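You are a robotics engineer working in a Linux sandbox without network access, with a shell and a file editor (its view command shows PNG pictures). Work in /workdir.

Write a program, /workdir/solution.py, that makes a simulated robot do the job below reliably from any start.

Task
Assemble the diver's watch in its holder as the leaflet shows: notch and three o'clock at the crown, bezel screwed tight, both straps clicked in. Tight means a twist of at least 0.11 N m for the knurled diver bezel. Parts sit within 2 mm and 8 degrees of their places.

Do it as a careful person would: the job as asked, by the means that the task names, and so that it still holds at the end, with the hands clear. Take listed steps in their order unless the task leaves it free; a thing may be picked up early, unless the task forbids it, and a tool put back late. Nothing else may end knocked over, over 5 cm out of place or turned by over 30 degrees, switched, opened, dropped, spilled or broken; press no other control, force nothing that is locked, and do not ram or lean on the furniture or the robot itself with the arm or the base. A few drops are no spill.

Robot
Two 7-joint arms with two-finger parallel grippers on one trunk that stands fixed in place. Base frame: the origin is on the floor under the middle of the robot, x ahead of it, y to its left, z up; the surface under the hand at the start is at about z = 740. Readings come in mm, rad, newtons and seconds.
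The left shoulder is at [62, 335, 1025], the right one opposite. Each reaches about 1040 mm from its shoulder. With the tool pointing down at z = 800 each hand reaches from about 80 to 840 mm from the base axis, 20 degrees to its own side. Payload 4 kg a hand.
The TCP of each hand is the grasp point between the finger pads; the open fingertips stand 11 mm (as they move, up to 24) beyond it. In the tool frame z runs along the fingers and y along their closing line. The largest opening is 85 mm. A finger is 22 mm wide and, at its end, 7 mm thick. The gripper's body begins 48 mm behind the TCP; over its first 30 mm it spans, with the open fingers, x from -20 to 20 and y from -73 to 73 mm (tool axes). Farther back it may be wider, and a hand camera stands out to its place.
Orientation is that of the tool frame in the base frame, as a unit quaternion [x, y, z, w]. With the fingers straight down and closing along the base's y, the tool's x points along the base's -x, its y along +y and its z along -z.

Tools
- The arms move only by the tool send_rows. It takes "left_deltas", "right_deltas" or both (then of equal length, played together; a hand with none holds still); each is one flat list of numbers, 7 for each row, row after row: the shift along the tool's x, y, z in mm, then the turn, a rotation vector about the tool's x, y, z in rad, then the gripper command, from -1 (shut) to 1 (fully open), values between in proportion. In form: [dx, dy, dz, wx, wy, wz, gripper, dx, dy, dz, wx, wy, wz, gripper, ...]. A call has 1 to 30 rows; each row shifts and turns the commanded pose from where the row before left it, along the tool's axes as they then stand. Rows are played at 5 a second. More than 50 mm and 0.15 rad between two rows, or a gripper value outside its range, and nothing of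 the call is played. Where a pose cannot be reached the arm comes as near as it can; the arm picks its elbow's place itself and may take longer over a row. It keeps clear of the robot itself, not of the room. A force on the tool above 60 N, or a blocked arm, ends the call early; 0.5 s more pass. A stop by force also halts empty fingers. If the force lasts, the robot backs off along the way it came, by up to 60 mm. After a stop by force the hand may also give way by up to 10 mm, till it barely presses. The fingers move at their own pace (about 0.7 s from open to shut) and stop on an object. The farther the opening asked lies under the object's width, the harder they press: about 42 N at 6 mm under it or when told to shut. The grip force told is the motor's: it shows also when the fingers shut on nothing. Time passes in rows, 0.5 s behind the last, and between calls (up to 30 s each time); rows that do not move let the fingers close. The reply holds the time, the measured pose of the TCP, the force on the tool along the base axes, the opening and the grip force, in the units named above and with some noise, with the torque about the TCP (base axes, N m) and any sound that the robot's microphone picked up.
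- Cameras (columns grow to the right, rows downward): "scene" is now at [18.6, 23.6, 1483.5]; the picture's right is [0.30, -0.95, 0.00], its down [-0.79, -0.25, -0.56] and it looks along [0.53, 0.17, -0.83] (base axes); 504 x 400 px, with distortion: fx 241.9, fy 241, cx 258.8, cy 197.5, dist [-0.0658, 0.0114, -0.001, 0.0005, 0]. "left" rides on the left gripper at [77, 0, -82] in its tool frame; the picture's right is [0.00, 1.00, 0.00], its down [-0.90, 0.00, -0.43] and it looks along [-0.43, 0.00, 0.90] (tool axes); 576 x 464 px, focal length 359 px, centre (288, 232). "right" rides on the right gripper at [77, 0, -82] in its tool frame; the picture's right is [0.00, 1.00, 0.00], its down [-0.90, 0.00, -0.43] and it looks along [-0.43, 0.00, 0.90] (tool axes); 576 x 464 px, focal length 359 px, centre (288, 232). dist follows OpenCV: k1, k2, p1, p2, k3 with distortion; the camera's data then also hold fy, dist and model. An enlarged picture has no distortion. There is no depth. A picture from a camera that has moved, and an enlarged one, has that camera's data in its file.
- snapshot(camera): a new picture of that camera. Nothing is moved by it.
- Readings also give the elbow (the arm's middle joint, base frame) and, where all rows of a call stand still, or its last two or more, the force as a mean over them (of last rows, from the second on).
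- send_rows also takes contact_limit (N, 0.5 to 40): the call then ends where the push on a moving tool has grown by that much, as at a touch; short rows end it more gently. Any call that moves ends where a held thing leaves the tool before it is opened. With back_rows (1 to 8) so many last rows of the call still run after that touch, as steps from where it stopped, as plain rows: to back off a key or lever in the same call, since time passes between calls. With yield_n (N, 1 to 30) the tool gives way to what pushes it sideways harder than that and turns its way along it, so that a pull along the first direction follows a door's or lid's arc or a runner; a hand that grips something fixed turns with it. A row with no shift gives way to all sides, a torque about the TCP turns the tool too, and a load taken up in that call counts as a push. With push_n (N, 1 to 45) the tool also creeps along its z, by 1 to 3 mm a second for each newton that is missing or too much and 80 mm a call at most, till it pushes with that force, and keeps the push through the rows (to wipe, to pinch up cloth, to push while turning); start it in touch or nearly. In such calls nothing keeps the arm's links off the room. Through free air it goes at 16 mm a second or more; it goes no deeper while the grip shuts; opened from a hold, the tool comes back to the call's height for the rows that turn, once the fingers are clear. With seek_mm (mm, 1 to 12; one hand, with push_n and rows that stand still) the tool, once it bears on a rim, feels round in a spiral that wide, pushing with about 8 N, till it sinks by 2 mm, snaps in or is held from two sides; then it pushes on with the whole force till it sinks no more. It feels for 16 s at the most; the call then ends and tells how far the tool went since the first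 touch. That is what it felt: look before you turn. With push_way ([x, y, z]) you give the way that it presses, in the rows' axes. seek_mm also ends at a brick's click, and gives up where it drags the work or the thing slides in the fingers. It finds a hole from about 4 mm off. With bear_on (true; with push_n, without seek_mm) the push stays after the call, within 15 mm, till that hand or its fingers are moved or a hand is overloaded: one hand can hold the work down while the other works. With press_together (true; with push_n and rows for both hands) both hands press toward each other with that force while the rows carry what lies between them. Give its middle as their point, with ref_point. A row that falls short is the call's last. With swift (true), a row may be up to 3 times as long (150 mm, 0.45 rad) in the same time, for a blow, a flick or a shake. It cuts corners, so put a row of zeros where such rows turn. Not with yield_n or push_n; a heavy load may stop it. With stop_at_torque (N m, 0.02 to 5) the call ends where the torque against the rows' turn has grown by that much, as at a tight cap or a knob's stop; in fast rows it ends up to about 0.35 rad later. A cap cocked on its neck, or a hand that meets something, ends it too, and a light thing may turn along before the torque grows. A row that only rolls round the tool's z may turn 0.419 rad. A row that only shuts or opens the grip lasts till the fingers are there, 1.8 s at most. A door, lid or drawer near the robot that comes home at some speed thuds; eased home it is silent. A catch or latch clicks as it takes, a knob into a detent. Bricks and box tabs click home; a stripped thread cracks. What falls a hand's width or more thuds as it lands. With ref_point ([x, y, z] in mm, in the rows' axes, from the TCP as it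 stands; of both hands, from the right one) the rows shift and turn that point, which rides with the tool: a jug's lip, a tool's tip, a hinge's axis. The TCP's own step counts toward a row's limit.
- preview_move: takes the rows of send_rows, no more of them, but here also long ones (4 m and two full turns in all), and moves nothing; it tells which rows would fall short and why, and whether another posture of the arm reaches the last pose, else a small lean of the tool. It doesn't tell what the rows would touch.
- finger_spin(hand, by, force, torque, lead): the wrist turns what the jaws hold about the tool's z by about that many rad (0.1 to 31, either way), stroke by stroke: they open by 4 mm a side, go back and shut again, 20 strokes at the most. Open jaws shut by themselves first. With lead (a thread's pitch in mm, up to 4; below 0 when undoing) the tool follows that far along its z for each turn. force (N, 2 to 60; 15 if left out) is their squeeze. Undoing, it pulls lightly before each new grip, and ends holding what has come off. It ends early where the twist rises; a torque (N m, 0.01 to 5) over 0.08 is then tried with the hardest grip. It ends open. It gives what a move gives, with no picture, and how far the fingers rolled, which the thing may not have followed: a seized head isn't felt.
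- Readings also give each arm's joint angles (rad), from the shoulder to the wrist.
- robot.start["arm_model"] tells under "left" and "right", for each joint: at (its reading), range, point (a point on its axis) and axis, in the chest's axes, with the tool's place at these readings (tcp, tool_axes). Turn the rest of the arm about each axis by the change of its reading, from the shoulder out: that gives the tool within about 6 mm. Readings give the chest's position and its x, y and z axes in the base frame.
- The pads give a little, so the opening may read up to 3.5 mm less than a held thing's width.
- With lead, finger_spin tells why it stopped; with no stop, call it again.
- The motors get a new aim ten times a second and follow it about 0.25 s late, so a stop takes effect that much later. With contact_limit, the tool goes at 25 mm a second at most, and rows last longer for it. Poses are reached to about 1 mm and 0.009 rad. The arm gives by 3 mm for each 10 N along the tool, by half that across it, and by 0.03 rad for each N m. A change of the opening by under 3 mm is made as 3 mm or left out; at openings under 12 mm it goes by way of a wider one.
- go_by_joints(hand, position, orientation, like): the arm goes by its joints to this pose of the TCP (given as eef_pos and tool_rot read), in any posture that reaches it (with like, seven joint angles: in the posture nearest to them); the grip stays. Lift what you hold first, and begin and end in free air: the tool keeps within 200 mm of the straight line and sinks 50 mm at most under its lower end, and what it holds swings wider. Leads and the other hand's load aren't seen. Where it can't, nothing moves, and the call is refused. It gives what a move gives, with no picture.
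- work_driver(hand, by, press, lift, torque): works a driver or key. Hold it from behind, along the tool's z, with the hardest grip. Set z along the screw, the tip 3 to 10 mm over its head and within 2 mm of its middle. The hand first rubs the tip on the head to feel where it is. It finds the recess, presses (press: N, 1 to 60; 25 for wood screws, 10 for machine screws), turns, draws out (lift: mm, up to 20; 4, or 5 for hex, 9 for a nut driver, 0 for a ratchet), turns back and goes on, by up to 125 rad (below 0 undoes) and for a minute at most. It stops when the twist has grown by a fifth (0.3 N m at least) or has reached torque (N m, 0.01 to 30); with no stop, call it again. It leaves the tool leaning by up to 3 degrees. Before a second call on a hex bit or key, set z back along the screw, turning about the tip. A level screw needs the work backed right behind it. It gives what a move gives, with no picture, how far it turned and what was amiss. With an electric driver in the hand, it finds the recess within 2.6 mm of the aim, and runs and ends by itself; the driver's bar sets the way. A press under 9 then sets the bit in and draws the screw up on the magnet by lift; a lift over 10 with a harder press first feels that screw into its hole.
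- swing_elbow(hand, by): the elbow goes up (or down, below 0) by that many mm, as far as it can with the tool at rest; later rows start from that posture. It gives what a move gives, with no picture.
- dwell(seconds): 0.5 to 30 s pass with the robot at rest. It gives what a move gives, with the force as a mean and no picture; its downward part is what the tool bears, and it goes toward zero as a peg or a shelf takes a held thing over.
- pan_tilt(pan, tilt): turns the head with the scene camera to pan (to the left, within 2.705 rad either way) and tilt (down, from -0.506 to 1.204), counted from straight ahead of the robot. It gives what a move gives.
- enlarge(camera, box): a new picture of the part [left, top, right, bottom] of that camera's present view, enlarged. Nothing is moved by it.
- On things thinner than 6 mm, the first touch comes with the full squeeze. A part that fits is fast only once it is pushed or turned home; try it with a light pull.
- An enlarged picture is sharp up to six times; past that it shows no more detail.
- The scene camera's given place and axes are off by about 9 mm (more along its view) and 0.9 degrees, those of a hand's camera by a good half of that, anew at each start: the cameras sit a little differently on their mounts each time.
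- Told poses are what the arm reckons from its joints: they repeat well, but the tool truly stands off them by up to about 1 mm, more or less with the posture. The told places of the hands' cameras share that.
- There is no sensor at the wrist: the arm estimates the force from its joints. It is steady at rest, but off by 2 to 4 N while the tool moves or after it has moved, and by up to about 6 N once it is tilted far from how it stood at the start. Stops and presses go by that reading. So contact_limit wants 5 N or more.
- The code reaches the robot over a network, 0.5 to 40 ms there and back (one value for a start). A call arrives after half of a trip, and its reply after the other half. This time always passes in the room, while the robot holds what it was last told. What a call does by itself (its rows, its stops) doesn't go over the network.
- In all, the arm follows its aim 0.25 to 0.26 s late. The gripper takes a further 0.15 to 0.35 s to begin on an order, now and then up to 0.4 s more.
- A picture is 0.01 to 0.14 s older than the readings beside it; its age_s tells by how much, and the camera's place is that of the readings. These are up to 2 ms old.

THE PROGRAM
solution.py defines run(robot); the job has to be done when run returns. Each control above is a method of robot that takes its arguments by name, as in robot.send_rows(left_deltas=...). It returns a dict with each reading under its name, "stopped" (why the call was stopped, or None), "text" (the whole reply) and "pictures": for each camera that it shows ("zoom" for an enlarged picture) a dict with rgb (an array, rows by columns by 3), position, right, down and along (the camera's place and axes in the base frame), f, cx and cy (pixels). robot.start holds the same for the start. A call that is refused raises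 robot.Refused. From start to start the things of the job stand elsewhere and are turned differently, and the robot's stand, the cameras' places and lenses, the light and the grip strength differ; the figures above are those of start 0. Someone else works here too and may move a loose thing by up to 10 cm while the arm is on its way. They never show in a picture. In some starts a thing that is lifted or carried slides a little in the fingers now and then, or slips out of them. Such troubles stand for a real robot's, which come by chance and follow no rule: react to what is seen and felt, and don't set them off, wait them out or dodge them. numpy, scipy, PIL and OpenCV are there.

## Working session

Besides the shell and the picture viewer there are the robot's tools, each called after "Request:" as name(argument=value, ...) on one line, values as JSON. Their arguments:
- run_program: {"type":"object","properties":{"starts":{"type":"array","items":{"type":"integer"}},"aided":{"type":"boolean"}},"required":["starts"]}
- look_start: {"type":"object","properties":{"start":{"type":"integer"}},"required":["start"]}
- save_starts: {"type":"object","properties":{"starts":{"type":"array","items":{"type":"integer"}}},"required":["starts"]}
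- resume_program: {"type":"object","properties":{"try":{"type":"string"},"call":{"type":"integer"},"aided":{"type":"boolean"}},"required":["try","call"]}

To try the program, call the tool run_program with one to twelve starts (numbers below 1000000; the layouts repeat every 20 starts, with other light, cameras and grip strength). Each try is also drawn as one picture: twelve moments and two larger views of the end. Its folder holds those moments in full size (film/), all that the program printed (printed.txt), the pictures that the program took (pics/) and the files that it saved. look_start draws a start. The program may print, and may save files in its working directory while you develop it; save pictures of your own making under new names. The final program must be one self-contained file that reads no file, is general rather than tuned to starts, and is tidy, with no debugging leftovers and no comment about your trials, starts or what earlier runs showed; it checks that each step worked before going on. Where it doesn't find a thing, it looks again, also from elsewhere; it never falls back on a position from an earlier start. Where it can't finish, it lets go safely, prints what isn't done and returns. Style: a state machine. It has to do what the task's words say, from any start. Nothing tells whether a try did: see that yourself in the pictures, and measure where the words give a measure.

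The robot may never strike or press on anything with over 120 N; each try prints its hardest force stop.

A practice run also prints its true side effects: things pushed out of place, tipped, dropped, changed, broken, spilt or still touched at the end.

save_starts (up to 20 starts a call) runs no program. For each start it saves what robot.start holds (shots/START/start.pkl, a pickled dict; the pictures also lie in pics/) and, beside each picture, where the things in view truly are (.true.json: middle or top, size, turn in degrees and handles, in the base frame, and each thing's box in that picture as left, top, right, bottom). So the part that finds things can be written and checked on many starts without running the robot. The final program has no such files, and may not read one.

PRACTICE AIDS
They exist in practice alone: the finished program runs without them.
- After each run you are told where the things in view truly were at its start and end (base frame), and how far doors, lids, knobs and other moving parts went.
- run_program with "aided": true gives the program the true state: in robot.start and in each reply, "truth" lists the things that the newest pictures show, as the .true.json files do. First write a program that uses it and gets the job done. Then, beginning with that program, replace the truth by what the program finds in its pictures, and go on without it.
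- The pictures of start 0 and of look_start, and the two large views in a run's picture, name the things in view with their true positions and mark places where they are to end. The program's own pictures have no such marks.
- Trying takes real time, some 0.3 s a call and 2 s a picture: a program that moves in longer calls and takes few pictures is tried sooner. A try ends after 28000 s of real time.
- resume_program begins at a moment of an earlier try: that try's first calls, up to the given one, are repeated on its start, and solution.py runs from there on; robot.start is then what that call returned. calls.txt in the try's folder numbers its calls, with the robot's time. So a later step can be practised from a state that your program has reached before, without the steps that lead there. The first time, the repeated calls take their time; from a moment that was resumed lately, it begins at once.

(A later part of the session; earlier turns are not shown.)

```bash
cd /workdir; grep "^X" runs/036*/log.txt | sed 's/  */ /g' | cut -c1-150
```

```text
X --- outside 4 (41, 38, 35, 32)
X down v 1 ring [572.0, 265.0, 750.0] -101.0 0 [749.0, 751.0] F [-2.28 -1.22 8.62] tips [572.17 263.67 748.69] w 44.7 1.4
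X w41 v 2 ring [573.0, 265.0, 750.0] -101.0 0 [749.0, 751.0] F [-1.84 0.14 9.23] tips [572.1 263.5 748.87] w 38.0 4.6
X w38 v 3 ring [573.0, 265.0, 750.0] -101.0 0 [749.0, 751.0] F [-1.82 -0.22 9.64] tips [573.83 263.27 748.75] w 42.4 1.3
X w35 v 4 ring [574.0, 265.0, 750.0] -101.0 0 [749.0, 751.0] F [-3.56 -0.63 13.35] tips [572.03 263.23 750.8 ] w 31.7 2.3
X w32 v 5 ring [574.0, 265.0, 750.0] -101.0 0 [749.0, 751.0] F [-4.33 -0.33 14.99] tips [572.03 263.23 750.8 ] w 31.7 2.6
X lifted v 6 ring [574.0, 265.0, 750.0] -101.0 0 [749.0, 751.0] F [-1.1 -0.9 0.6] tips [571.9 263.17 756.41] w 30.7 0.0
X --- outside 10 (41, 38, 35, 32)
X down v 9 ring [574.0, 265.0, 750.0] -101.0 0 [749.0, 751.0] F [-3.23 0.77 17.3 ] tips [575.32 263.3 748.8 ] w 44.7 3.3
X stopped in row 2 (left hand): the held thing left the tool; the commanded pose is now the measured one
X w41 v 10 ring [575.0, 265.0, 750.0] -101.0 0 [749.0, 751.0] F [-2.75 0.05 17.38] tips [573.96 263.5 748.73] w 39.3 1.1
X w38 v 11 ring [574.0, 265.0, 750.0] -101.0 0 [749.0, 751.0] F [0.24 0.85 3.26] tips [573.67 263.47 748.67] w 38.0 0.3
X w35 v 12 ring [574.0, 265.0, 750.0] -101.0 0 [749.0, 751.0] F [-1.52 0.29 6.34] tips [575.2 262.94 750.89] w 35.6 0.5
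X w32 v 13 ring [574.0, 265.0, 750.0] -101.0 0 [749.0, 751.0] F [-2.32 -0.6 7.88] tips [574.67 263. 750.9 ] w 32.8 0.8
X lifted v 14 ring [574.0, 265.0, 750.0] -101.0 0 [749.0, 751.0] F [-2.1 -2.2 0. ] tips [574.5 262.83 756.77] w 32.5 0.0
X --- outside 20 (41, 38, 35, 32)
X down v 17 ring [575.0, 265.0, 750.0] -101.0 0 [749.0, 751.0] F [-6.01 0.09 26.11] tips [576.2 263.3 748.71] w 42.1 6.0
X w41 v 18 ring [575.0, 265.0, 750.0] -101.0 0 [749.0, 751.0] F [-6. 0.08 26.16] tips [576.2 263.3 748.71] w 42.1 5.7
X stopped in row 2 (left hand): the held thing left the tool; the commanded pose is now the measured one
X w38 v 19 ring [576.0, 265.0, 750.0] -100.0 0 [749.0, 751.0] F [-6.68 0.55 28.06] tips [575.74 262.9 748.97] w 38.0 5.2
X stopped in row 3 (left hand): the held thing left the tool; the commanded pose is now the measured one
X w35 v 20 ring [576.0, 265.0, 750.0] -100.0 0 [749.0, 751.0] F [-2.52 -1.01 5.8 ] tips [576.1 262.7 750.95] w 31.2 0.2
X w32 v 21 ring [576.0, 265.0, 750.0] -100.0 0 [749.0, 751.0] F [-3.41 -0.78 6.1 ] tips [576.1 262.7 750.95] w 31.2 0.7
X lifted v 22 ring [576.0, 265.0, 750.0] -100.0 0 [749.0, 751.0] F [-1.2 -1. 0.6] tips [575.53 262.8 755.45] w 31.2 0.0
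X --- outside 10 (28,)
X down v 25 ring [576.0, 265.0, 750.0] -100.0 0 [749.0, 751.0] F [-1.61 -0.65 13.44] tips [576. 264. 748.66] w 44.5 1.3
X stopped in row 3 (left hand): the held thing left the tool; the commanded pose is now the measured one
X w28 v 26 ring [577.0, 265.0, 750.0] -100.0 0 [749.0, 751.0] F [-3.99 -1.23 15.95] tips [575.67 263.47 751.2 ] w 28.1 0.1
X lifted v 27 ring [577.0, 265.0, 750.0] -100.0 0 [749.0, 751.0] F [-1.3 -1. 0.8] tips [576.83 263.27 757. ] w 28.1 0.1
X --- inside
```

```bash
cd /workdir; ls; wc -l src/*; cat src/a_geometry.py src/b_things.py
```

```text
__pycache__
dev
pics
runs
shots
solution.py
src
start0
  174 src/a_geometry.py
  109 src/b_things.py
  347 src/c_vision.py
  205 src/d_arm.py
  510 src/e_job.py
  112 src/z_debug.py
 1457 total
"""Assemble the diver's watch in its holder, with the left arm and its hand camera.

Lengths are in mm and angles in degrees. A part's own frame has its origin under
the part, x towards the crown, y towards twelve o'clock and z up.
"""
import itertools
import math
from collections import Counter
from dataclasses import dataclass, field, replace
from enum import Enum, auto

import cv2
import numpy as np
from scipy.ndimage import gaussian_filter1d
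from scipy.optimize import least_squares
from scipy.spatial.transform import Rotation

UP = np.array([0.0, 0.0, 1.0])
TABLE_Z = 740.0


# ---------------------------------------------------------------- geometry

def turn(x=0.0, y=0.0, z=0.0):
    return Rotation.from_rotvec([x, y, z], degrees=True).as_matrix()


def wrap(angle, period=360.0):
    return (angle + period / 2) % period - period / 2


def unit(vectors):
    return vectors / (np.linalg.norm(vectors, axis=-1, keepdims=True) + 1e-12)


class Pose:
    """A position p and axes R. Calling it carries points out of its frame."""

    def __init__(self, p=(0, 0, 0), R=np.eye(3)):
        self.p = np.array(p, float)
        self.R = R

    def __call__(self, points):
        return np.asarray(points, float) @ self.R.T + self.p

    def __mul__(self, other):
        return Pose(self(other.p), self.R @ other.R)

    def inverse(self):
        return Pose(-self.p @ self.R, self.R.T)

    def local(self, points):
        return (np.asarray(points, float) - self.p) @ self.R

    def changed(self, by):
        """Shifted along and turned about its own axes by six numbers."""
        return self * Pose(by[:3], turn(*by[3:]))

    def shifted(self, by):
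        return Pose(self.p + by, self.R)

    def facing(self, yaw):
        return self.changed([0, 0, 0, 0, 0, yaw - self.yaw])

    def level(self):
        return Pose(self.p, turn(z=self.yaw))

    @property
    def yaw(self):
        return math.degrees(math.atan2(self.R[1, 0], self.R[0, 0]))

    @property
    def tilt(self):
        return math.degrees(math.acos(min(1.0, abs(self.R[2, 2]))))


class Tube:
    """A ring or disc that stands along z, or lies along x."""

    def __init__(self, inner, outer, low, high, at=(0, 0), lying=False):
        self.inner, self.outer, self.low, self.high = inner, outer, low, high
        self.frame = Pose((0, *at), turn(y=90)) if lying else Pose((*at, 0))
        self.lying = lying

    def contains(self, points):
        q = self.frame.local(points)
        r = np.hypot(q[..., 0], q[..., 1])
        return ((r < self.outer - 0.03) & (r > self.inner + 0.03 if self.inner else True)
                & (q[..., 2] > self.low + 0.03) & (q[..., 2] < self.high - 0.03))

    def edges(self, eye, gap):
        points, tangents = [], []
        for r in {self.inner, self.outer} - {0}:
            a = np.linspace(0, 2 * np.pi, max(12, round(2 * np.pi * r / gap)), endpoint=False)
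            for z in {self.low, self.high}:
                points.append(np.c_[r * np.cos(a), r * np.sin(a), np.full_like(a, z)])
                tangents.append(np.c_[-np.sin(a), np.cos(a), 0 * a])
        e = self.frame.local(eye)
        if math.hypot(*e[:2]) > 2 * self.outer:
            z = np.arange(self.low + gap / 2, self.high, gap)
            for side in (-1, 1):
                a = math.atan2(e[1], e[0]) + side * math.acos(self.outer / math.hypot(*e[:2]))
                points.append(np.outer(z, UP) + [self.outer * math.cos(a), self.outer * math.sin(a), 0])
                tangents.append(np.tile(UP, (len(z), 1)))
        return self.frame(np.vstack(points)), np.vstack(tangents) @ self.frame.R.T

    def face(self, gap):
        """Points spread over the top."""
        x, y = grid(-self.outer, self.outer, -self.outer, self.outer, gap)
        r = np.hypot(x, y)
        return self.frame(np.c_[x, y, np.full_like(x, self.high)][(r >= self.inner) & (r <= self.outer)])


class Prism:
    """An upright solid on a convex outline that runs anticlockwise."""

    def __init__(self, outline, low, high):
        self.corners, self.low, self.high = np.array(outline, float), low, high
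        self.sides = np.roll(self.corners, -1, axis=0) - self.corners
        self.outward = unit(self.sides[:, ::-1] * [1, -1])

    def outside_by(self, points):
        return (points[..., :2] @ self.outward.T - (self.corners * self.outward).sum(1)).max(-1)

    def contains(self, points):
        z = points[..., 2]
        return (self.outside_by(points) < -0.03) & (z > self.low + 0.03) & (z < self.high - 0.03)

    def edges(self, eye, gap):
        points, tangents = [], []
        for corner, side in zip(self.corners, self.sides):
            n = round(np.linalg.norm(side) / gap)
            for z in {self.low, self.high}:
                points.append(np.r_[corner, z] + np.outer((np.arange(n) + 0.5) / max(n, 1), np.r_[side, 0]))
                tangents.append(np.tile(unit(np.r_[side, 0]), (n, 1)))
        return np.vstack(points), np.vstack(tangents)

    def face(self, gap):
        (x0, y0), (x1, y1) = self.corners.min(0), self.corners.max(0)
        x, y = grid(x0, x1, y0, y1, gap)
        points = np.c_[x, y, np.full_like(x, self.high)]
        return points[self.outside_by(points) <= 0]


def grid(x0, x1, y0, y1, gap):
    def middles(a, b):
        n = max(1, round((b - a) / gap))
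        return a + (np.arange(n) + 0.5) * (b - a) / n
    return [g.ravel() for g in np.meshgrid(middles(x0, x1), middles(y0, y1))]


def box(x0, x1, y0, y1, low, high):
    return Prism([(x0, y0), (x1, y0), (x1, y1), (x0, y1)], low, high)


def line(start, end, z):
    return Prism([start, end], z, z)


def band(y0, half0, y1, half1, low, high):
    """A piece of strap from y0 to y1, with its half widths there."""
    return Prism([(-half0, y0), (half0, y0), (half1, y1), (-half1, y1)], low, high)


def stripe(bearing, r0, r1, width, z):
    """A flat radial mark, its bearing counted clockwise from twelve o'clock."""
    corners = box(-width / 2, width / 2, r0, r1, z, z).corners
    return Prism(corners @ turn(z=-bearing)[:2, :2].T, z, z)


def corners(x, y):
    return [(x, y), (-x, y), (-x, -y), (x, -y)]


# ---------------------------------------------------------------- the things

@dataclass(eq=False)
class Thing:
    name: str
    solids: list
    top: float                                   # height of the face seen from above
    covers: tuple                                # half its extent along x and y
    plain: float                                 # score above which a match is taken seriously
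    tints: list                                  # (colour, where it is, where it is not)
    key: list = field(default_factory=list)      # edges that tell how a round thing is turned
    blank: list = field(default_factory=list)    # edges that are missing at its key
    sure: float = 0.25                           # share of its edges that a true fit meets at the least
    round: bool = False
    clear: bool = False

    @property
    def reach(self):
        return max(self.covers)

    def turn_doubt(self, angle):
        """A round thing without a key looks the same at any turn, so none is fitted."""
        return 0.01 if self.round and not self.key else angle


def flat_ring(inner, outer, z):
    return [Tube(inner, outer, z, z)]


RAILS = [box(-5.9, 5.9, 36, 97, -24, 1.6), box(-5.9, 5.9, -122, -36, -24, 1.6)]
PINS = corners(19.4, 18.95)
SCREWS = corners(29.5, 29.5)
HOLDER = Thing(
    "holder",
    [box(-22.25, 22.25, -22.25, 22.25, -18.2, -0.2), box(-35.75, 35.75, -35.75, 35.75, -24, -17.8), *RAILS,
     *[Tube(0, radius, low, high, at) for at in PINS for radius, low, high in ((3, 0, 4.8), (1.5, 6.2, 6.2))],
     *[Tube(0, radius, z, z, at) for at in SCREWS for radius, z in ((3.65, -16.5), (2.65, -15.7))]],
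    top=2, covers=(38, 60), plain=0.14, sure=0.25,
    tints=[("pale", [RAILS[0]], [box(13, 19, 42, 97, 2, 2), box(-19, -13, 42, 97, 2, 2), box(-15, 15, 103, 122, 2, 2)]),
           ("pale", [RAILS[1]], [box(13, 19, -122, -42, 2, 2), box(-19, -13, -122, -42, 2, 2)])])

CASE = Thing(
    "case",
    [Tube(19.45, 20.6, 1.8, 10.55), Tube(20.15, 21.2, 6.7, 11.3), Tube(19.8, 23.4, 1.7, 6.7), Tube(0, 19.9, 0, 1.8),
     *[box(x - 1.27, x + 1.27, y - 6.1, y + 6.1, 1.3, 6.4) for x, y in corners(13.84, 23.1)],
     box(-12.7, 12.7, 20, 28.8, 1, 1.85), box(-12.7, 12.7, -28.8, -20, 1, 1.85)],
    top=8, covers=(26, 32), plain=0.28,
    tints=[("pale", flat_ring(0, 22, 8), [box(27, 32, -20, 20, 8, 8), box(-32, -27, -20, 20, 8, 8)])])

RING = Thing(
    "casing ring", [Tube(15.1, 19, 0, 5.25)], top=5.25, covers=(21, 21), plain=0.35, round=True,
    tints=[("pale", flat_ring(15.6, 18.5, 5.25), flat_ring(0, 10, 5.25) + flat_ring(22, 25, 5.25))],
    key=[line((14.8, y), (18.7, y), 5.25) for y in (-3.35, 3.35)],
    blank=[line((x, -2.5), (x, 2.5), 5.25) for x in (15, 18.9)])

MOVEMENT = Thing(
    "movement", [Tube(0, 19, 4.7, 5.5), Tube(0, 14.5, 0, 4.7)], top=5.5, covers=(21, 21), plain=0.22, round=True,
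    tints=[("blue", flat_ring(0, 18.5, 5.5), flat_ring(20.5, 23, 5.5))],
    key=[Prism([(0, 13.7), (1.75, 16.85), (-1.75, 16.85)], 5.5, 5.5),
         *[stripe(30 * hour, 14.55, 16.85, 0.62, 5.5) for hour in range(1, 12)]],
    blank=[stripe(0, 15.2, 16.6, 0.62, 5.5)])

CROWN = Thing(
    "crown", [Tube(0, radius, x0, x1, (0, 4.4), lying=True)
              for radius, x0, x1 in ((4.25, 4.6, 9.7), (3.35, 9.2, 10.9), (0.65, -10.4, 5))],
    top=5, covers=(12, 6), plain=0.1, sure=0.22,
    tints=[("pale", [box(5, 10.3, -3.5, 3.5, 6, 6)],
            [box(13, 16, -7, 7, 5, 5), box(3, 13, 6.5, 9, 5, 5), box(3, 13, -9, -6.5, 5, 5)]),
           ("pale", [box(-10, 4, -0.3, 0.3, 5, 5)],
            [box(-10, 2.5, 2, 4, 5, 5), box(-10, 2.5, -4, -2, 5, 5), box(-17, -13, -2, 2, 5, 5)])])

DIAL_RING = Thing(
    "dial ring", [Tube(17.1, 18.95, 0, 2)], top=2, covers=(21, 21), plain=0.25, round=True,
    tints=[("orange", flat_ring(17.3, 18.8, 2), flat_ring(12, 15, 2) + flat_ring(21, 24, 2))])

CRYSTAL = Thing(
    "crystal", [Tube(0, 19.1, 0.25, 2.65), Tube(0, 18.45, 3.3, 3.3)], top=3.3, covers=(21, 21), plain=0.45, round=True, clear=True, tints=[])

BEZEL = Thing(
    "bezel", [Tube(17.85, 22.75, 6.2, 7.3), Tube(21.5, 23.45, 0, 5.7), Tube(21, 22.6, 5.2, 6.7)], top=7.3, covers=(25, 25), plain=0.3, round=True,
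    tints=[("blue", flat_ring(18.3, 22.3, 7.3), flat_ring(0, 16, 7.3) + flat_ring(25, 28, 7.3))])

SHORT_STRAP = Thing(
    "short strap", [band(-44, 12.05, 29.5, 10, 0, 3.4), box(-11, 11, 9.9, 16.9, 0, 4.3)], top=3.4, covers=(14, 47), plain=0.3,
    tints=[("blue", [band(-43, 11, 29, 9.3, 3.4, 3.4)],
            [box(14, 18, -44, 30, 3.4, 3.4), box(-18, -14, -44, 30, 3.4, 3.4),
             box(-12, 12, -60, -46, 3.4, 3.4), box(-12, 12, 32, 46, 3.4, 3.4)])])

LONG_STRAP = Thing(
    "long strap", [Prism([(-4, -56.75), (4, -56.75), (10, -44.75), (12, 56.75), (-12, 56.75), (-10, -44.75)], 0, 3.4)],
    top=3.4, covers=(14, 59), plain=0.33,
    tints=[("blue", [band(-44, 9.3, 56, 11, 3.4, 3.4), band(-56, 3.5, -44, 9.3, 3.4, 3.4)],
            [box(14, 18, -57, 57, 3.4, 3.4), box(-18, -14, -57, 57, 3.4, 3.4),
             box(-12, 12, -66, -59, 3.4, 3.4), box(-12, 12, 59, 66, 3.4, 3.4)])])


def tip_length(width):
    """How far the fingertips stand beyond the TCP at an opening."""
    return 57.15 * math.sqrt(1 - (width / 114.3 - 0.096) ** 2) - 33.1


def fingers(width):
    """Both fingers in the tool frame, a little oversize: they hide what is behind them."""
    inner, tip = width / 2 - 0.3, tip_length(width) + 1.2
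    return [solid for side in (-1, 1) for solid in (
        box(-11.6, 11.6, *sorted((side * inner, side * (inner + 8.5))), -80, tip),
        box(-15, 15, *sorted((side * (inner + 5), side * (inner + 35))), -80, tip - 30))]
```

```bash
cd /workdir; cat src/c_vision.py
```

```text
# ---------------------------------------------------------------- vision

SIGHT_STEPS = np.r_[0.25, 0.6, 1, 1.5, 2, 3, 4, 5, 6.5, 8:20:2, 20:72:4]


def ramp(values, low, high):
    return np.clip((values - low) / (high - low), 0, 1)


def structure(image, blur):
    """The squared colour gradient at each pixel: xx, xy and yy."""
    image = cv2.GaussianBlur(image.astype(np.float32), (0, 0), blur)
    gx, gy = (cv2.Sobel(image, cv2.CV_32F, dx, 1 - dx, scale=0.125) for dx in (1, 0))
    return np.dstack([(gx * gx).sum(2), (gx * gy).sum(2), (gy * gy).sum(2)])


class Camera:
    """Where the camera sits on the hand, and how it shows white."""

    def __init__(self, mount):
        self.mount = mount
        self.white = np.ones(3, np.float32)


class View:
    """A picture, with the pose and the opening of the hand that took it."""

    def __init__(self, camera, picture, tool, width):
        self.camera, self.tool, self.width = camera, tool, width
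        self.rgb, self.f = picture["rgb"], picture["f"]
        self.centre = np.array([picture["cx"], picture["cy"]]) - 0.5
        self.structure = structure(self.rgb, 1.1)

    @property
    def eye(self):
        return self.tool * self.camera.mount

    def project(self, points, eye=None):
        q = (eye or self.eye).local(points)
        return self.centre + self.f * q[..., :2] / q[..., 2:]

    def shows(self, points, blockers):
        """Which points are in the picture, hidden by neither the fingers nor a (thing, pose)."""
        pixels = self.project(points)
        shown = ((pixels > 2) & (pixels < np.array(self.rgb.shape[1::-1]) - 3)).all(1)
        return shown & in_sight(points, self.eye.p, [(fingers(self.width), self.tool)]
                                + [(thing.solids, pose) for thing, pose in blockers if not thing.clear])

    def edges(self, thing, pose, gap, others=()):
        points, tangents = outline(thing.solids + thing.key, pose, self.eye.p, gap)
        shown = self.shows(points, [(thing, pose), *others])
        shown &= in_sight(points, self.eye.p, [(thing.solids, pose)]) if thing.clear else True
        return points[shown], tangents[shown]


def outline(solids, pose, eye, gap):
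    points, tangents = zip(*(solid.edges(pose.local(eye), gap) for solid in solids))
    return pose(np.vstack(points)), np.vstack(tangents) @ pose.R.T


def in_sight(points, eye, bodies):
    rays = points[:, None] + unit(eye - points)[:, None] * SIGHT_STEPS[:, None]
    free = np.ones(len(points), bool)
    for solids, pose in bodies:
        local = pose.local(rays)
        for solid in solids:
            free &= ~solid.contains(local).any(1)
    return free


class Plan:
    """Views from one place, redrawn on a level plane as maps of edges and colours."""

    def __init__(self, views, middle, span, pixel):
        self.eye, self.pixel = views[0].eye.p, pixel
        self.size = int(2 * span / pixel)
        self.corner = np.array(middle, float) - np.array([1, 1, 0]) * (self.size - 1) * pixel / 2
        image = np.zeros((self.size, self.size, 3), np.uint8)
        seen = np.zeros((self.size, self.size), np.uint8)
        square = np.float32([[0, 0], [1, 0], [1, 1], [0, 1]]) * 20 + self.size / 2
        for view in views:
            pixels = view.project(self.corner + np.c_[square * pixel, np.zeros(4)])
            warp = cv2.getPerspectiveTransform(np.float32(pixels), square)
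            shrink = np.linalg.norm(pixels[1] - pixels[0]) / 20
            smooth = cv2.GaussianBlur(view.rgb, (0, 0), 0.4 * shrink)
            inside = cv2.warpPerspective(np.ones(smooth.shape[:2], np.uint8), warp, seen.shape, flags=cv2.INTER_NEAREST)
            drawn = cv2.warpPerspective(smooth, warp, seen.shape, borderMode=cv2.BORDER_REPLICATE)
            image[inside > 0] = drawn[inside > 0]
            seen |= inside
        seen = cv2.erode(seen, np.ones((5, 5), np.uint8))
        xx, xy, yy = cv2.split(structure(image, 0.7))
        self.image = image = cv2.GaussianBlur(image.astype(np.float32), (0, 0), 0.7) / views[0].camera.white
        r, g, b = cv2.split(image)
        brightest, dimmest = image.max(2), image.min(2)
        self.maps = {
            "edge": np.dstack([xx - yy, 2 * xy]) * (seen / (xx + yy + 30))[..., None],
            "blue": ramp((b - np.maximum(r, g)) / (b + 10), 0.1, 0.28),
            "orange": ramp((r - g) / (r + 10), 0.28, 0.4),
            "pale": ramp(dimmest / (brightest + 1), 0.55, 0.75) * ramp(dimmest, 70, 120)}

    def place(self, points):
        """Where points show on the plane, in mm from its corner."""
        reach = (self.corner[2] - self.eye[2]) / (points[:, 2:] - self.eye[2])
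        return (self.eye + (points - self.eye) * reach - self.corner)[:, :2]

    def match(self, thing, yaws, cell, view=None):
        """The best score and yaw of a thing at each cell. With a view, it is drawn as that view sees it."""
        cells = round(self.size * self.pixel / cell)
        cell = self.size * self.pixel / cells
        maps = {name: cv2.GaussianBlur(cv2.resize(self.maps[name], (cells, cells), interpolation=cv2.INTER_AREA), (0, 0), 0.6)
                for name in ["edge"] + [tint[0] for tint in thing.tints]}
        middle = self.corner + np.array([1, 1, 0]) * (self.size - 1) * self.pixel / 2
        faces = [(colour, [np.vstack([s.face(max(0.8, cell * 0.7)) for s in solids]) for solids in (where, where_not)])
                 for colour, where, where_not in thing.tints]

        def spots(points):
            return self.place(points) - (middle - self.corner)[:2] if view else (points - middle)[:, :2]

        def correlate(name, points, weights):
            xy = spots(points) / cell
            half = int(np.abs(xy).max()) + 2
            kernel = splat(xy + half, weights, 2 * half + 1)
            padded = cv2.copyMakeBorder(maps[name], half, half, half, half, cv2.BORDER_CONSTANT)
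            return cv2.matchTemplate(padded, kernel, cv2.TM_CCORR)

        best, best_yaw = np.full((cells, cells), -1.0, np.float32), np.zeros((cells, cells), np.float32)
        for yaw in yaws:
            pose = Pose(middle - UP * thing.top, turn(z=yaw))
            if view:
                points, tangents = view.edges(thing, pose, cell)
            else:
                points, tangents = outline(thing.solids, pose, middle + UP * 1e4, cell)
                upper = points[:, 2] > middle[2] - 6
                points, tangents = points[upper], tangents[upper]
            if len(points) < 10:
                continue
            along = spots(points + tangents) - spots(points)
            angle = 2 * np.arctan2(along[:, 1], along[:, 0])
            score = np.maximum(correlate("edge", points, -np.c_[np.cos(angle), np.sin(angle)] / len(points)), 0)
            for colour, areas in faces:
                areas = [pose(area)[view.shows(pose(area), [])] if view else pose(area) for area in areas]
                weights = np.concatenate([np.full(len(area), sign / (len(area) + 1)) for area, sign in zip(areas, (1, -1))])
                score *= ramp(correlate(colour, np.vstack(areas), weights[:, None]), -0.1, 1) if len(weights) else 0
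            best_yaw[score > best] = yaw
            best = np.maximum(best, score)
        return best, best_yaw

    def pose_at(self, thing, scores, yaws):
        row, column = np.unravel_index(scores.argmax(), scores.shape)
        xy = (np.array([column, row]) + 0.5) * self.size * self.pixel / len(scores) - self.pixel / 2
        return Pose(self.corner + [*xy, -thing.top], turn(z=yaws[row, column]))


def splat(xy, weights, size):
    """Spread weights at fractional positions over a square image."""
    image = np.zeros((size, size, weights.shape[1]), np.float32)
    low = np.floor(xy).astype(int)
    for step in ((0, 0), (0, 1), (1, 0), (1, 1)):
        share = (1 - np.abs(xy - low - step)).prod(1, keepdims=True)
        np.add.at(image, (low[:, 1] + step[1], low[:, 0] + step[0]), weights * share)
    return image


ACROSS = np.arange(-3.0, 3.01, 0.08)


def edge_profiles(view, pose, points, tangents):
    """Edges found across each model edge: how sure, at what offset, and how the offset goes with the pose."""
    pixels = view.project(points)
    normals = unit((view.project(points + 0.1 * tangents) - pixels)[:, ::-1] * [1, -1])
    scale = view.f / view.eye.local(points)[:, 2]
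    spots = np.float32(pixels[:, None] + (normals * scale[:, None])[:, None] * ACROSS[:, None])
    xx, xy, yy = cv2.split(cv2.remap(view.structure, spots, None, cv2.INTER_LINEAR))
    nx, ny = normals[:, :1], normals[:, 1:]
    energy = np.maximum(xx * nx * nx + 2 * xy * nx * ny + yy * ny * ny, 0)
    strength = gaussian_filter1d(np.sqrt(energy), 0.8, axis=1)
    before, after = np.roll(strength, 1, 1), np.roll(strength, -1, 1)
    peaks = (strength > before) & (strength >= after)
    peaks[:, [0, -1]] = False
    sure = peaks * (energy / (xx + yy + 1e-3)) ** 4 * energy / (energy + 16)
    offsets = ACROSS + 0.04 * peaks * (after - before) / np.maximum(2 * strength - before - after, 1e-6)
    local = pose.local(points)
    slopes = np.stack([((view.project(pose.changed(step)(local)) - pixels) * normals).sum(1) / scale / 0.01
                       for step in np.eye(6) * 0.01], axis=1)
    return sure, offsets, slopes


def fit(views, thing, pose, doubt, others=(), about=None):
    """Lay a thing's edges on those in the views. Returns its pose and the share of edges that were met.

    doubt says how far the given pose may be shifted and turned, in its own frame or in that of about.
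    """
    doubt, start, moved, met = np.array(doubt, float), about or pose, np.zeros(6), 0.0
    frame, within = start, start.inverse() * pose
    for tries, stray in ((3000, 0.8), (300, 0.25), (1, 0.1)):
        found = [(view, *view.edges(thing, frame * within, 0.7, others)) for view in views]
        found = [edge_profiles(view, frame, points, tangents) for view, points, tangents in found if len(points)]
        if sum(len(sure) for sure, _, _ in found) < 12:
            return pose, 0.0
        sure, offsets, slopes = (np.vstack(each) for each in zip(*found))
        slopes = slopes * doubt
        spread = np.linalg.cholesky(np.linalg.inv(np.eye(6) + slopes.T @ slopes / len(slopes) / stray ** 2))
        guesses = np.random.default_rng(0).normal(size=(tries, 6)) @ spread.T
        guesses[0] = 0
        soft = np.minimum(gaussian_filter1d(sure, 4, axis=1, mode="constant") * 10, 1)
        index = np.clip(np.rint((guesses @ slopes.T - ACROSS[0]) / 0.08).astype(int), 0, len(ACROSS) - 1)
        order = np.argsort(-soft[np.arange(len(sure)), index].sum(1))
        results = [settle(sure, offsets, slopes, guess, moved) for guess in [guesses[0], *guesses[order[:min(tries - 1, 10)]]]]
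        met, step = max(results, key=lambda result: result[0] - 0.002 * ((result[1] + moved) ** 2).sum())
        moved = moved + step
        frame = start.changed(moved * doubt)
    return frame * within, met


def settle(sure, offsets, slopes, step, moved):
    """Draw a guess towards the nearest edges, looking ever more narrowly."""
    for width in (0.4, 0.3, 0.3, 0.2, 0.2, 0.15, 0.15, 0.15):
        pull = sure * np.exp(-0.5 * ((offsets - (slopes @ step)[:, None]) / width) ** 2)
        total = pull.sum(1) + 1e-9
        weight = np.minimum(total, 1) / (3 * width) ** 2
        aim = (pull * offsets).sum(1) / total
        step = np.linalg.solve(slopes.T * weight @ slopes + np.eye(6), slopes.T @ (weight * aim) - moved)
    return pull.max(1).mean(), step


def fit_level(views, thing, pose, others):
    """Fit a thing that lies flat at a known height."""
    pose, met = fit(views, thing, pose.level(), (1, 1, 1e-3, 1e-3, 1e-3, thing.turn_doubt(2.5)), others)
    return pose.level(), met


def find_near(views, thing, seat, way, others):
    """Fit a thing at its seat, unless it fits clearly better on its way there."""
    pose, met = fit(views, thing, seat, (0.6, 0.6, 0.4, 1, 1, thing.turn_doubt(3)), others)
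    off, off_met = max((fit(views, thing, seat * Pose(np.multiply(way, by)), (1.5, 1.5, 2, 6, 6, thing.turn_doubt(4)), others)
                        for by in (1, 5, 9)), key=lambda result: result[1])
    return (off, off_met) if off_met > 1.25 * met else (pose, met)


def search(view, thing, guess, span, swing):
    """The best match within span mm and swing degrees of a guess, at the guess's height, and its score."""
    plan = Plan([view], guess([0, 0, thing.top]), span + thing.reach + 8, 0.3)
    yaws = guess.yaw + (np.zeros(1) if thing.round else np.arange(-swing, swing + 1, 3.0))
    scores, best_yaws = plan.match(thing, yaws, max(0.45, thing.reach / 70), view)
    off = (np.arange(len(scores)) + 0.5) * plan.size * plan.pixel / len(scores) - plan.size * plan.pixel / 2
    scores[np.hypot(off, off[:, None]) > span] = 0
    return plan.pose_at(thing, scores, best_yaws), scores.max()


def on_level(eye, point, z):
    """Where the line of sight to a point meets a height."""
    return eye + (point - eye) * (z - eye[2]) / (point[2] - eye[2])


def whiteness(view, holder):
    """The colour in which the camera shows the holder's pale rails."""
    points = holder(np.vstack([solid.face(2) for solid in RAILS]))
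    columns, rows = np.rint(view.project(points[view.shows(points, [])])).astype(int).T
    colour = np.median(view.rgb[rows, columns], axis=0)
    return np.float32(colour / colour.mean())


def crossing(eyes, points):
    """Where the lines of sight from eyes to points meet, and by how much they miss."""
    across = [np.eye(3) - np.outer(d, d) for d in unit(np.array(points) - eyes)]
    point = np.linalg.solve(sum(across), sum(a @ eye for a, eye in zip(across, eyes)))
    return point, sum(np.linalg.norm(a @ (point - eye)) for a, eye in zip(across, eyes))


def locate(views, thing, guess, span, others=()):
    """Search each view at the guess's height, then fit the thing where the lines of sight meet."""
    poses, scores = zip(*(search(view, thing, guess, span, 15) for view in views))
    top, miss = crossing([view.eye.p for view in views], [pose([0, 0, thing.top]) for pose in poses])
    pose = Pose(top - UP * thing.top, poses[np.argmax(scores)].R)
    if min(scores) < 0.3 * thing.plain or miss > 3 or abs(pose.p[2] - guess.p[2]) > 8:
        return pose, 0.0
    if thing.key:
        pose = turned_to_key(views, thing, fit(views, replace(thing, key=[]), pose, (1, 1, 1.5, 3, 3, 0.01), others)[0])
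    return fit(views, thing, pose, (1, 1, 1.5, 3, 3, thing.turn_doubt(3)), others)


def turned_to_key(views, thing, pose):
    """A round thing's pose, turned so that its key lies on the one in the views."""
    yaws, scores = np.arange(-180, 180, 1.0), 0
    turns = Rotation.from_euler("z", yaws[:, None], degrees=True).as_matrix()
    for mark in thing.key + thing.blank:
        weight = 1 if mark in thing.key else -0.5
        points, tangents = (np.einsum("yij,nj->yni", turns, vectors).reshape(-1, 3) for vectors in mark.edges(UP, 0.6))
        for view in views:
            sure, offsets, _ = edge_profiles(view, pose, pose(points), tangents @ pose.R.T)
            scores += weight * (sure * np.exp(-0.5 * (offsets / 0.25) ** 2)).max(1).reshape(len(yaws), -1).sum(1)
    return pose.changed([0, 0, 0, 0, 0, yaws[np.argmax(scores)]])


def hole_is_ahead(view, case):
    """Seen from its +x side, a case shows the crown's hole either in its near outer wall or its far inner one."""
    along, z = np.meshgrid(np.arange(-8, 8.01, 0.1), np.arange(3.3, 5.6, 0.1))
    marked = []
    for radius, half in ((23.4, 2.6), (-19.45, 1.6)):
        wall = np.dstack([radius * np.cos(along / radius), radius * np.sin(along / radius), z])
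        patch = cv2.remap(np.float32(view.rgb), np.float32(view.project(case(wall))), None, cv2.INTER_LINEAR)
        rough = np.abs(gaussian_filter1d(patch, 2.5, axis=1, order=2)).mean((0, 2)) + 0.03
        marked.append(rough[np.abs(along[0]) < half].mean() / rough[np.abs(along[0]) > half + 1].mean())
    return marked[0] > marked[1]


def survey(views, things, middle, taken):
    """Likely places of each thing in a wide view, best first. taken lists (thing, pose) that are known."""
    plan, taken, places = Plan(views, middle, 370, 0.45), list(taken), {}
    for thing in things:
        count = 1 if thing.round else 48 if thing.reach < 20 else 90
        scores, yaws = plan.match(thing, np.arange(count) * 360 / count, max(0.8, thing.reach / 28))
        along = (np.arange(len(scores)) + 0.5) * plan.size * plan.pixel / len(scores)
        cells = plan.corner + np.dstack([*np.meshgrid(along, along), np.zeros_like(scores)])
        for other, pose in taken:
            local = np.abs(pose.level().local(cells))
            (x, y), rounded = other.covers, other.round
            scores[np.hypot(local[..., 0], local[..., 1]) < x if rounded else (local[..., 0] < x) & (local[..., 1] < y)] = 0
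        places[thing] = []
        while len(places[thing]) < 3 and scores.max() > 0.5 * thing.plain:
            pose = plan.pose_at(thing, scores, yaws)
            if not places[thing] and scores.max() > thing.plain:
                taken.append((thing, pose))
            places[thing].append(pose)
            scores[np.hypot(*(cells - pose.p)[..., :2].T).T < thing.reach] = 0
    return places


def calibrate(camera, told, holder, sightings):
    """The camera's mount and the holder's pose that explain best where the holder showed in each view.

    Level views cannot tell the holder's height from the camera's, so the holder keeps its height.
    """
    marks = np.array([(*at, 5) for at in PINS] + [(*at, -16) for at in SCREWS])
    doubt = np.array([6, 6, 6, 0.6, 0.6, 0.6, 30, 30, 0, 0, 0, 10])

    def misses(x):
        mount, points = told.changed((x * doubt)[:6]), holder.changed((x * doubt)[6:])(marks)
        return np.concatenate([(view.project(points, view.tool * mount) - view.project(seen(marks), eye)).ravel()
                               * eye.local(points)[:, 2].repeat(2) / view.f / 0.15
                               for view, eye, seen in sightings] + [x])

    best = least_squares(misses, np.zeros(12), loss="soft_l1")
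    camera.mount = told.changed((best.x * doubt)[:6])
    return holder.changed((best.x * doubt)[6:]), 0.15 * np.abs(best.fun[:-12]).mean()
```

```bash
cd /workdir; cat src/d_arm.py
```

```text
# ---------------------------------------------------------------- the arm

DOWN = np.diag([1.0, -1.0, -1.0])      # fingers down, the camera on the side of +x
UPRIGHT_REACH = 705.0                  # farther from the shoulder than this, the hand has to lean
WRIST_TO_TIPS = 330.0
SMALL_STEP = 2.3                       # the shortest step that the arm follows well


class Trouble(Exception):
    """Something did not go as planned."""


def bearing(pose):
    """To which side of the hand the camera stands, within the range that the wrist can turn through."""
    return wrap(pose.yaw - 5) + 5


class Arm:
    """The left arm with its gripper and camera. Keeps track of the pose that it has commanded."""

    def __init__(self, robot):
        self.robot, self.reading, self.heard = robot, robot.start, ""
        self.aim = self.tool
        self.opening = min(self.width, 85.0)
        chest = Pose(robot.start["chest position"], np.array(robot.start["chest axes"]).T)
        self.shoulder = chest(robot.start["arm_model"]["left"]["point"][1])
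        picture = robot.start["pictures"]["left"]
        self.told_mount = self.tool.inverse() * self.camera_of(picture)
        self.camera = Camera(self.told_mount)
        self.frame = np.array(picture["rgb"].shape[1::-1])
        self.focus, self.centre = picture["f"], np.array([picture["cx"], picture["cy"]])

    @staticmethod
    def camera_of(picture):
        axes = np.c_[picture["right"], picture["down"], picture["along"]]
        return Pose(picture["position"], Rotation.from_matrix(axes).as_matrix())

    @property
    def tool(self):
        return Pose(self.reading["left_eef_pos"], Rotation.from_quat(self.reading["left_tool_rot"]).as_matrix())

    @property
    def width(self):
        return self.reading["left_width"]

    @property
    def tips(self):
        return self.tool([0, 0, tip_length(self.width)])

    @property
    def force(self):
        return np.array(self.reading.get("left_mean force", self.reading["left_wrist_force"]))

    @property
    def twist(self):
        return self.reading["left_moment"][2]

    @property
    def holds(self):
        return self.reading["left_grip_force"] > 5 and self.width > 3

    def call(self, control, **arguments):
        reply = getattr(self.robot, control)(**arguments)
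        self.heard += "".join(line for line in reply["text"].splitlines() if line.startswith("heard"))
        if "left_eef_pos" in reply:
            self.reading = reply
        return reply

    def azimuth(self, point):
        return math.degrees(math.atan2(point[1] - self.shoulder[1], point[0] - self.shoulder[0]))

    def lean(self, point):
        """How far the fingers have to tip outwards to reach a point."""
        beyond = math.dist(point[:2], self.shoulder[:2]) - UPRIGHT_REACH
        return math.degrees(math.asin(np.clip(beyond / WRIST_TO_TIPS, 0, 0.5)))

    def over(self, tips, side, width):
        """The tool's pose with the fingertips at a point and the camera to that side."""
        azimuth = self.azimuth(tips)
        axes = turn(z=azimuth) @ turn(y=-self.lean(tips)) @ turn(z=side - azimuth) @ DOWN
        return Pose(tips, axes) * Pose((0, 0, -tip_length(width)))

    def way_to(self, goal, step, turn_step):
        """Evenly spaced poses from the commanded one to a goal, turning the way that the wrist can."""
        start, sides = self.aim, (bearing(self.aim), bearing(goal))
        first, last = turn(z=-sides[0]) @ start.R, turn(z=-sides[1]) @ goal.R
        nod = Rotation.from_matrix(last @ first.T).as_rotvec(degrees=True)
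        count = math.ceil(max(np.linalg.norm(goal.p - start.p) / step,
                              math.hypot(sides[1] - sides[0], np.linalg.norm(nod)) / turn_step, 0.5))
        return [Pose(start.p + share * (goal.p - start.p),
                     turn(z=sides[0] + share * (sides[1] - sides[0])) @ turn(*(share * nod)) @ first)
                for share in np.arange(1, count + 1) / count]

    def rows_to(self, goal, step, turn_step):
        for pose in self.way_to(goal, step, turn_step):
            change, self.aim = self.aim.inverse() * pose, pose
            yield [*change.p, *Rotation.from_matrix(change.R).as_rotvec()]

    def move(self, *goals, step=35.0, turn_step=8.0, rest=1, may_stop=False, **options):
        """Go through the goals, then stand still for some rows. Tells whether the move was stopped."""
        rows = [row for goal in goals for row in self.rows_to(goal, step, turn_step)] + [[0] * 6] * rest
        for first in range(0, len(rows), 30):
            numbers = [float(v) for row in rows[first:first + 30] for v in (*row, self.opening / 42.5 - 1)]
            stopped = self.call("send_rows", left_deltas=numbers, **options)["stopped"]
            if stopped:
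                self.aim = self.tool
                if may_stop:
                    return True
                raise Trouble(stopped)
        return False

    def cross_to(self, goal):
        """Move in legs, and raise the elbow whenever a turn of the hand has swung it out towards the wall."""
        for leg in self.way_to(goal, 1000, 65):
            self.move(leg)
            elbow = Pose(self.shoulder, turn(z=self.azimuth(leg.p))).local(self.reading["left_elbow"])
            if elbow[1] > 25 and self.reading["left_elbow"][1] > self.shoulder[1]:
                self.call("swing_elbow", hand="left", by=40)

    def swing_to(self, goal):
        """Go by the joints, into the posture that has the elbow up and so away from any wall."""
        azimuth = math.radians(self.azimuth(goal.p))
        posture = [-azimuth, 0.4, 0, 1.8, 0, 1, azimuth - math.radians(bearing(goal))]
        stopped = self.call("go_by_joints", hand="left", position=goal.p.tolist(), like=posture,
                            orientation=Rotation.from_matrix(goal.R).as_quat().tolist())["stopped"]
        self.aim = self.tool
        if stopped:
            raise Trouble(stopped)
        self.move(rest=2)

    def shift(self, by, **options):
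        return self.move(self.aim.shifted(by), **options)

    def relax(self):
        """Stop pushing: command the pose that the hand has."""
        self.move(Pose(self.tool.p, self.aim.R), step=4)

    def rise_to(self, z):
        """Straight up, gently at first, until the fingertips are at least that high."""
        missing = z - self.aim([0, 0, tip_length(self.width)])[2]
        if missing > 1:
            self.shift(UP * missing, step=6 if missing < 40 else 12, rest=0)

    def open_to(self, width):
        if abs(width - self.opening) > 0.1:
            self.opening = float(np.clip(width, 0, 85))
            self.move(rest=3)

    def land(self, goal, within=0.3, back=UP):
        """Come to a pose exactly: each approach scatters a little, so repeat it until one is good."""
        tips = [0, 0, tip_length(self.width)]
        for attempt in range(12):
            self.move(goal.shifted(3 * back), goal, step=6)
            miss = self.tool(tips) - goal(tips)
            if math.hypot(*miss[:2]) < within * (1 + attempt / 12) and abs(miss[2]) < 0.4:
                return
            if np.linalg.norm(miss) > 4:
                break
            self.aim = self.aim.shifted(miss * max(0.3, 0.8 / (attempt + 1)))
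        if np.linalg.norm(miss) > 1:
            raise Trouble("the hand does not get to its place")

    def feel(self, way, depth, limit):
        """Step along a way until the push has grown to the limit. Returns the push."""
        self.move(rest=2)
        idle, push, count = self.force, 0.0, math.ceil(depth / SMALL_STEP)
        for _ in range(count):
            self.shift(way * SMALL_STEP, rest=2)
            push = (idle - self.force) @ way
            if push > limit:
                break
        return push

    def picture(self, corner, share):
        """An enlarged picture of a share of the camera's view, from that corner on."""
        corner = np.clip(corner, 0, (1 - share) * self.frame)
        bounds = [round(v) for v in (*corner, *(corner + share * self.frame))]
        picture = self.call("enlarge", camera="left", box=bounds)["pictures"]["zoom"]
        axes = self.camera_of(picture).R @ self.told_mount.R.T
        return View(self.camera, picture, Pose(self.tool.p, axes), self.width)

    def look(self, point, size):
        """An enlarged picture that shows at least size mm round a point."""
        seen = (self.tool * self.camera.mount).local(point)
        share = np.clip(self.focus * size / seen[2] / self.frame[1], 1 / 6, 1)
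        return self.picture(self.centre + self.focus * seen[:2] / seen[2] - share * self.frame / 2, share)

    def look_down_from(self, eye):
        """Enlarged pictures that together show all there is under a place, bar the strip behind the fingers."""
        self.rise_to(TABLE_Z + 150)
        self.open_to(85)
        self.swing_to(Pose(eye, turn(z=-90) @ DOWN) * self.told_mount.inverse())
        views = [self.picture(self.frame * [across, down], 0.38) for down in (0, 0.36) for across in (0, 0.31, 0.62)]
        self.swing_to(self.over([*eye[:2], TABLE_Z + 180], 0, 85))
        return views

    def park_other_arm(self):
        """Take the right hand out of the way, to its own side."""
        pose = Pose(self.reading["right_eef_pos"], Rotation.from_quat(self.reading["right_tool_rot"]).as_matrix())
        way = np.array([0, min(0, -self.shoulder[1] - pose.p[1]), max(0, TABLE_Z + 280 - pose.p[2])])
        count = math.ceil(np.linalg.norm(way) / 35)
        if count:
            self.call("send_rows", right_deltas=[*map(float, way @ pose.R / count), 0, 0, 0, 1] * count)
```

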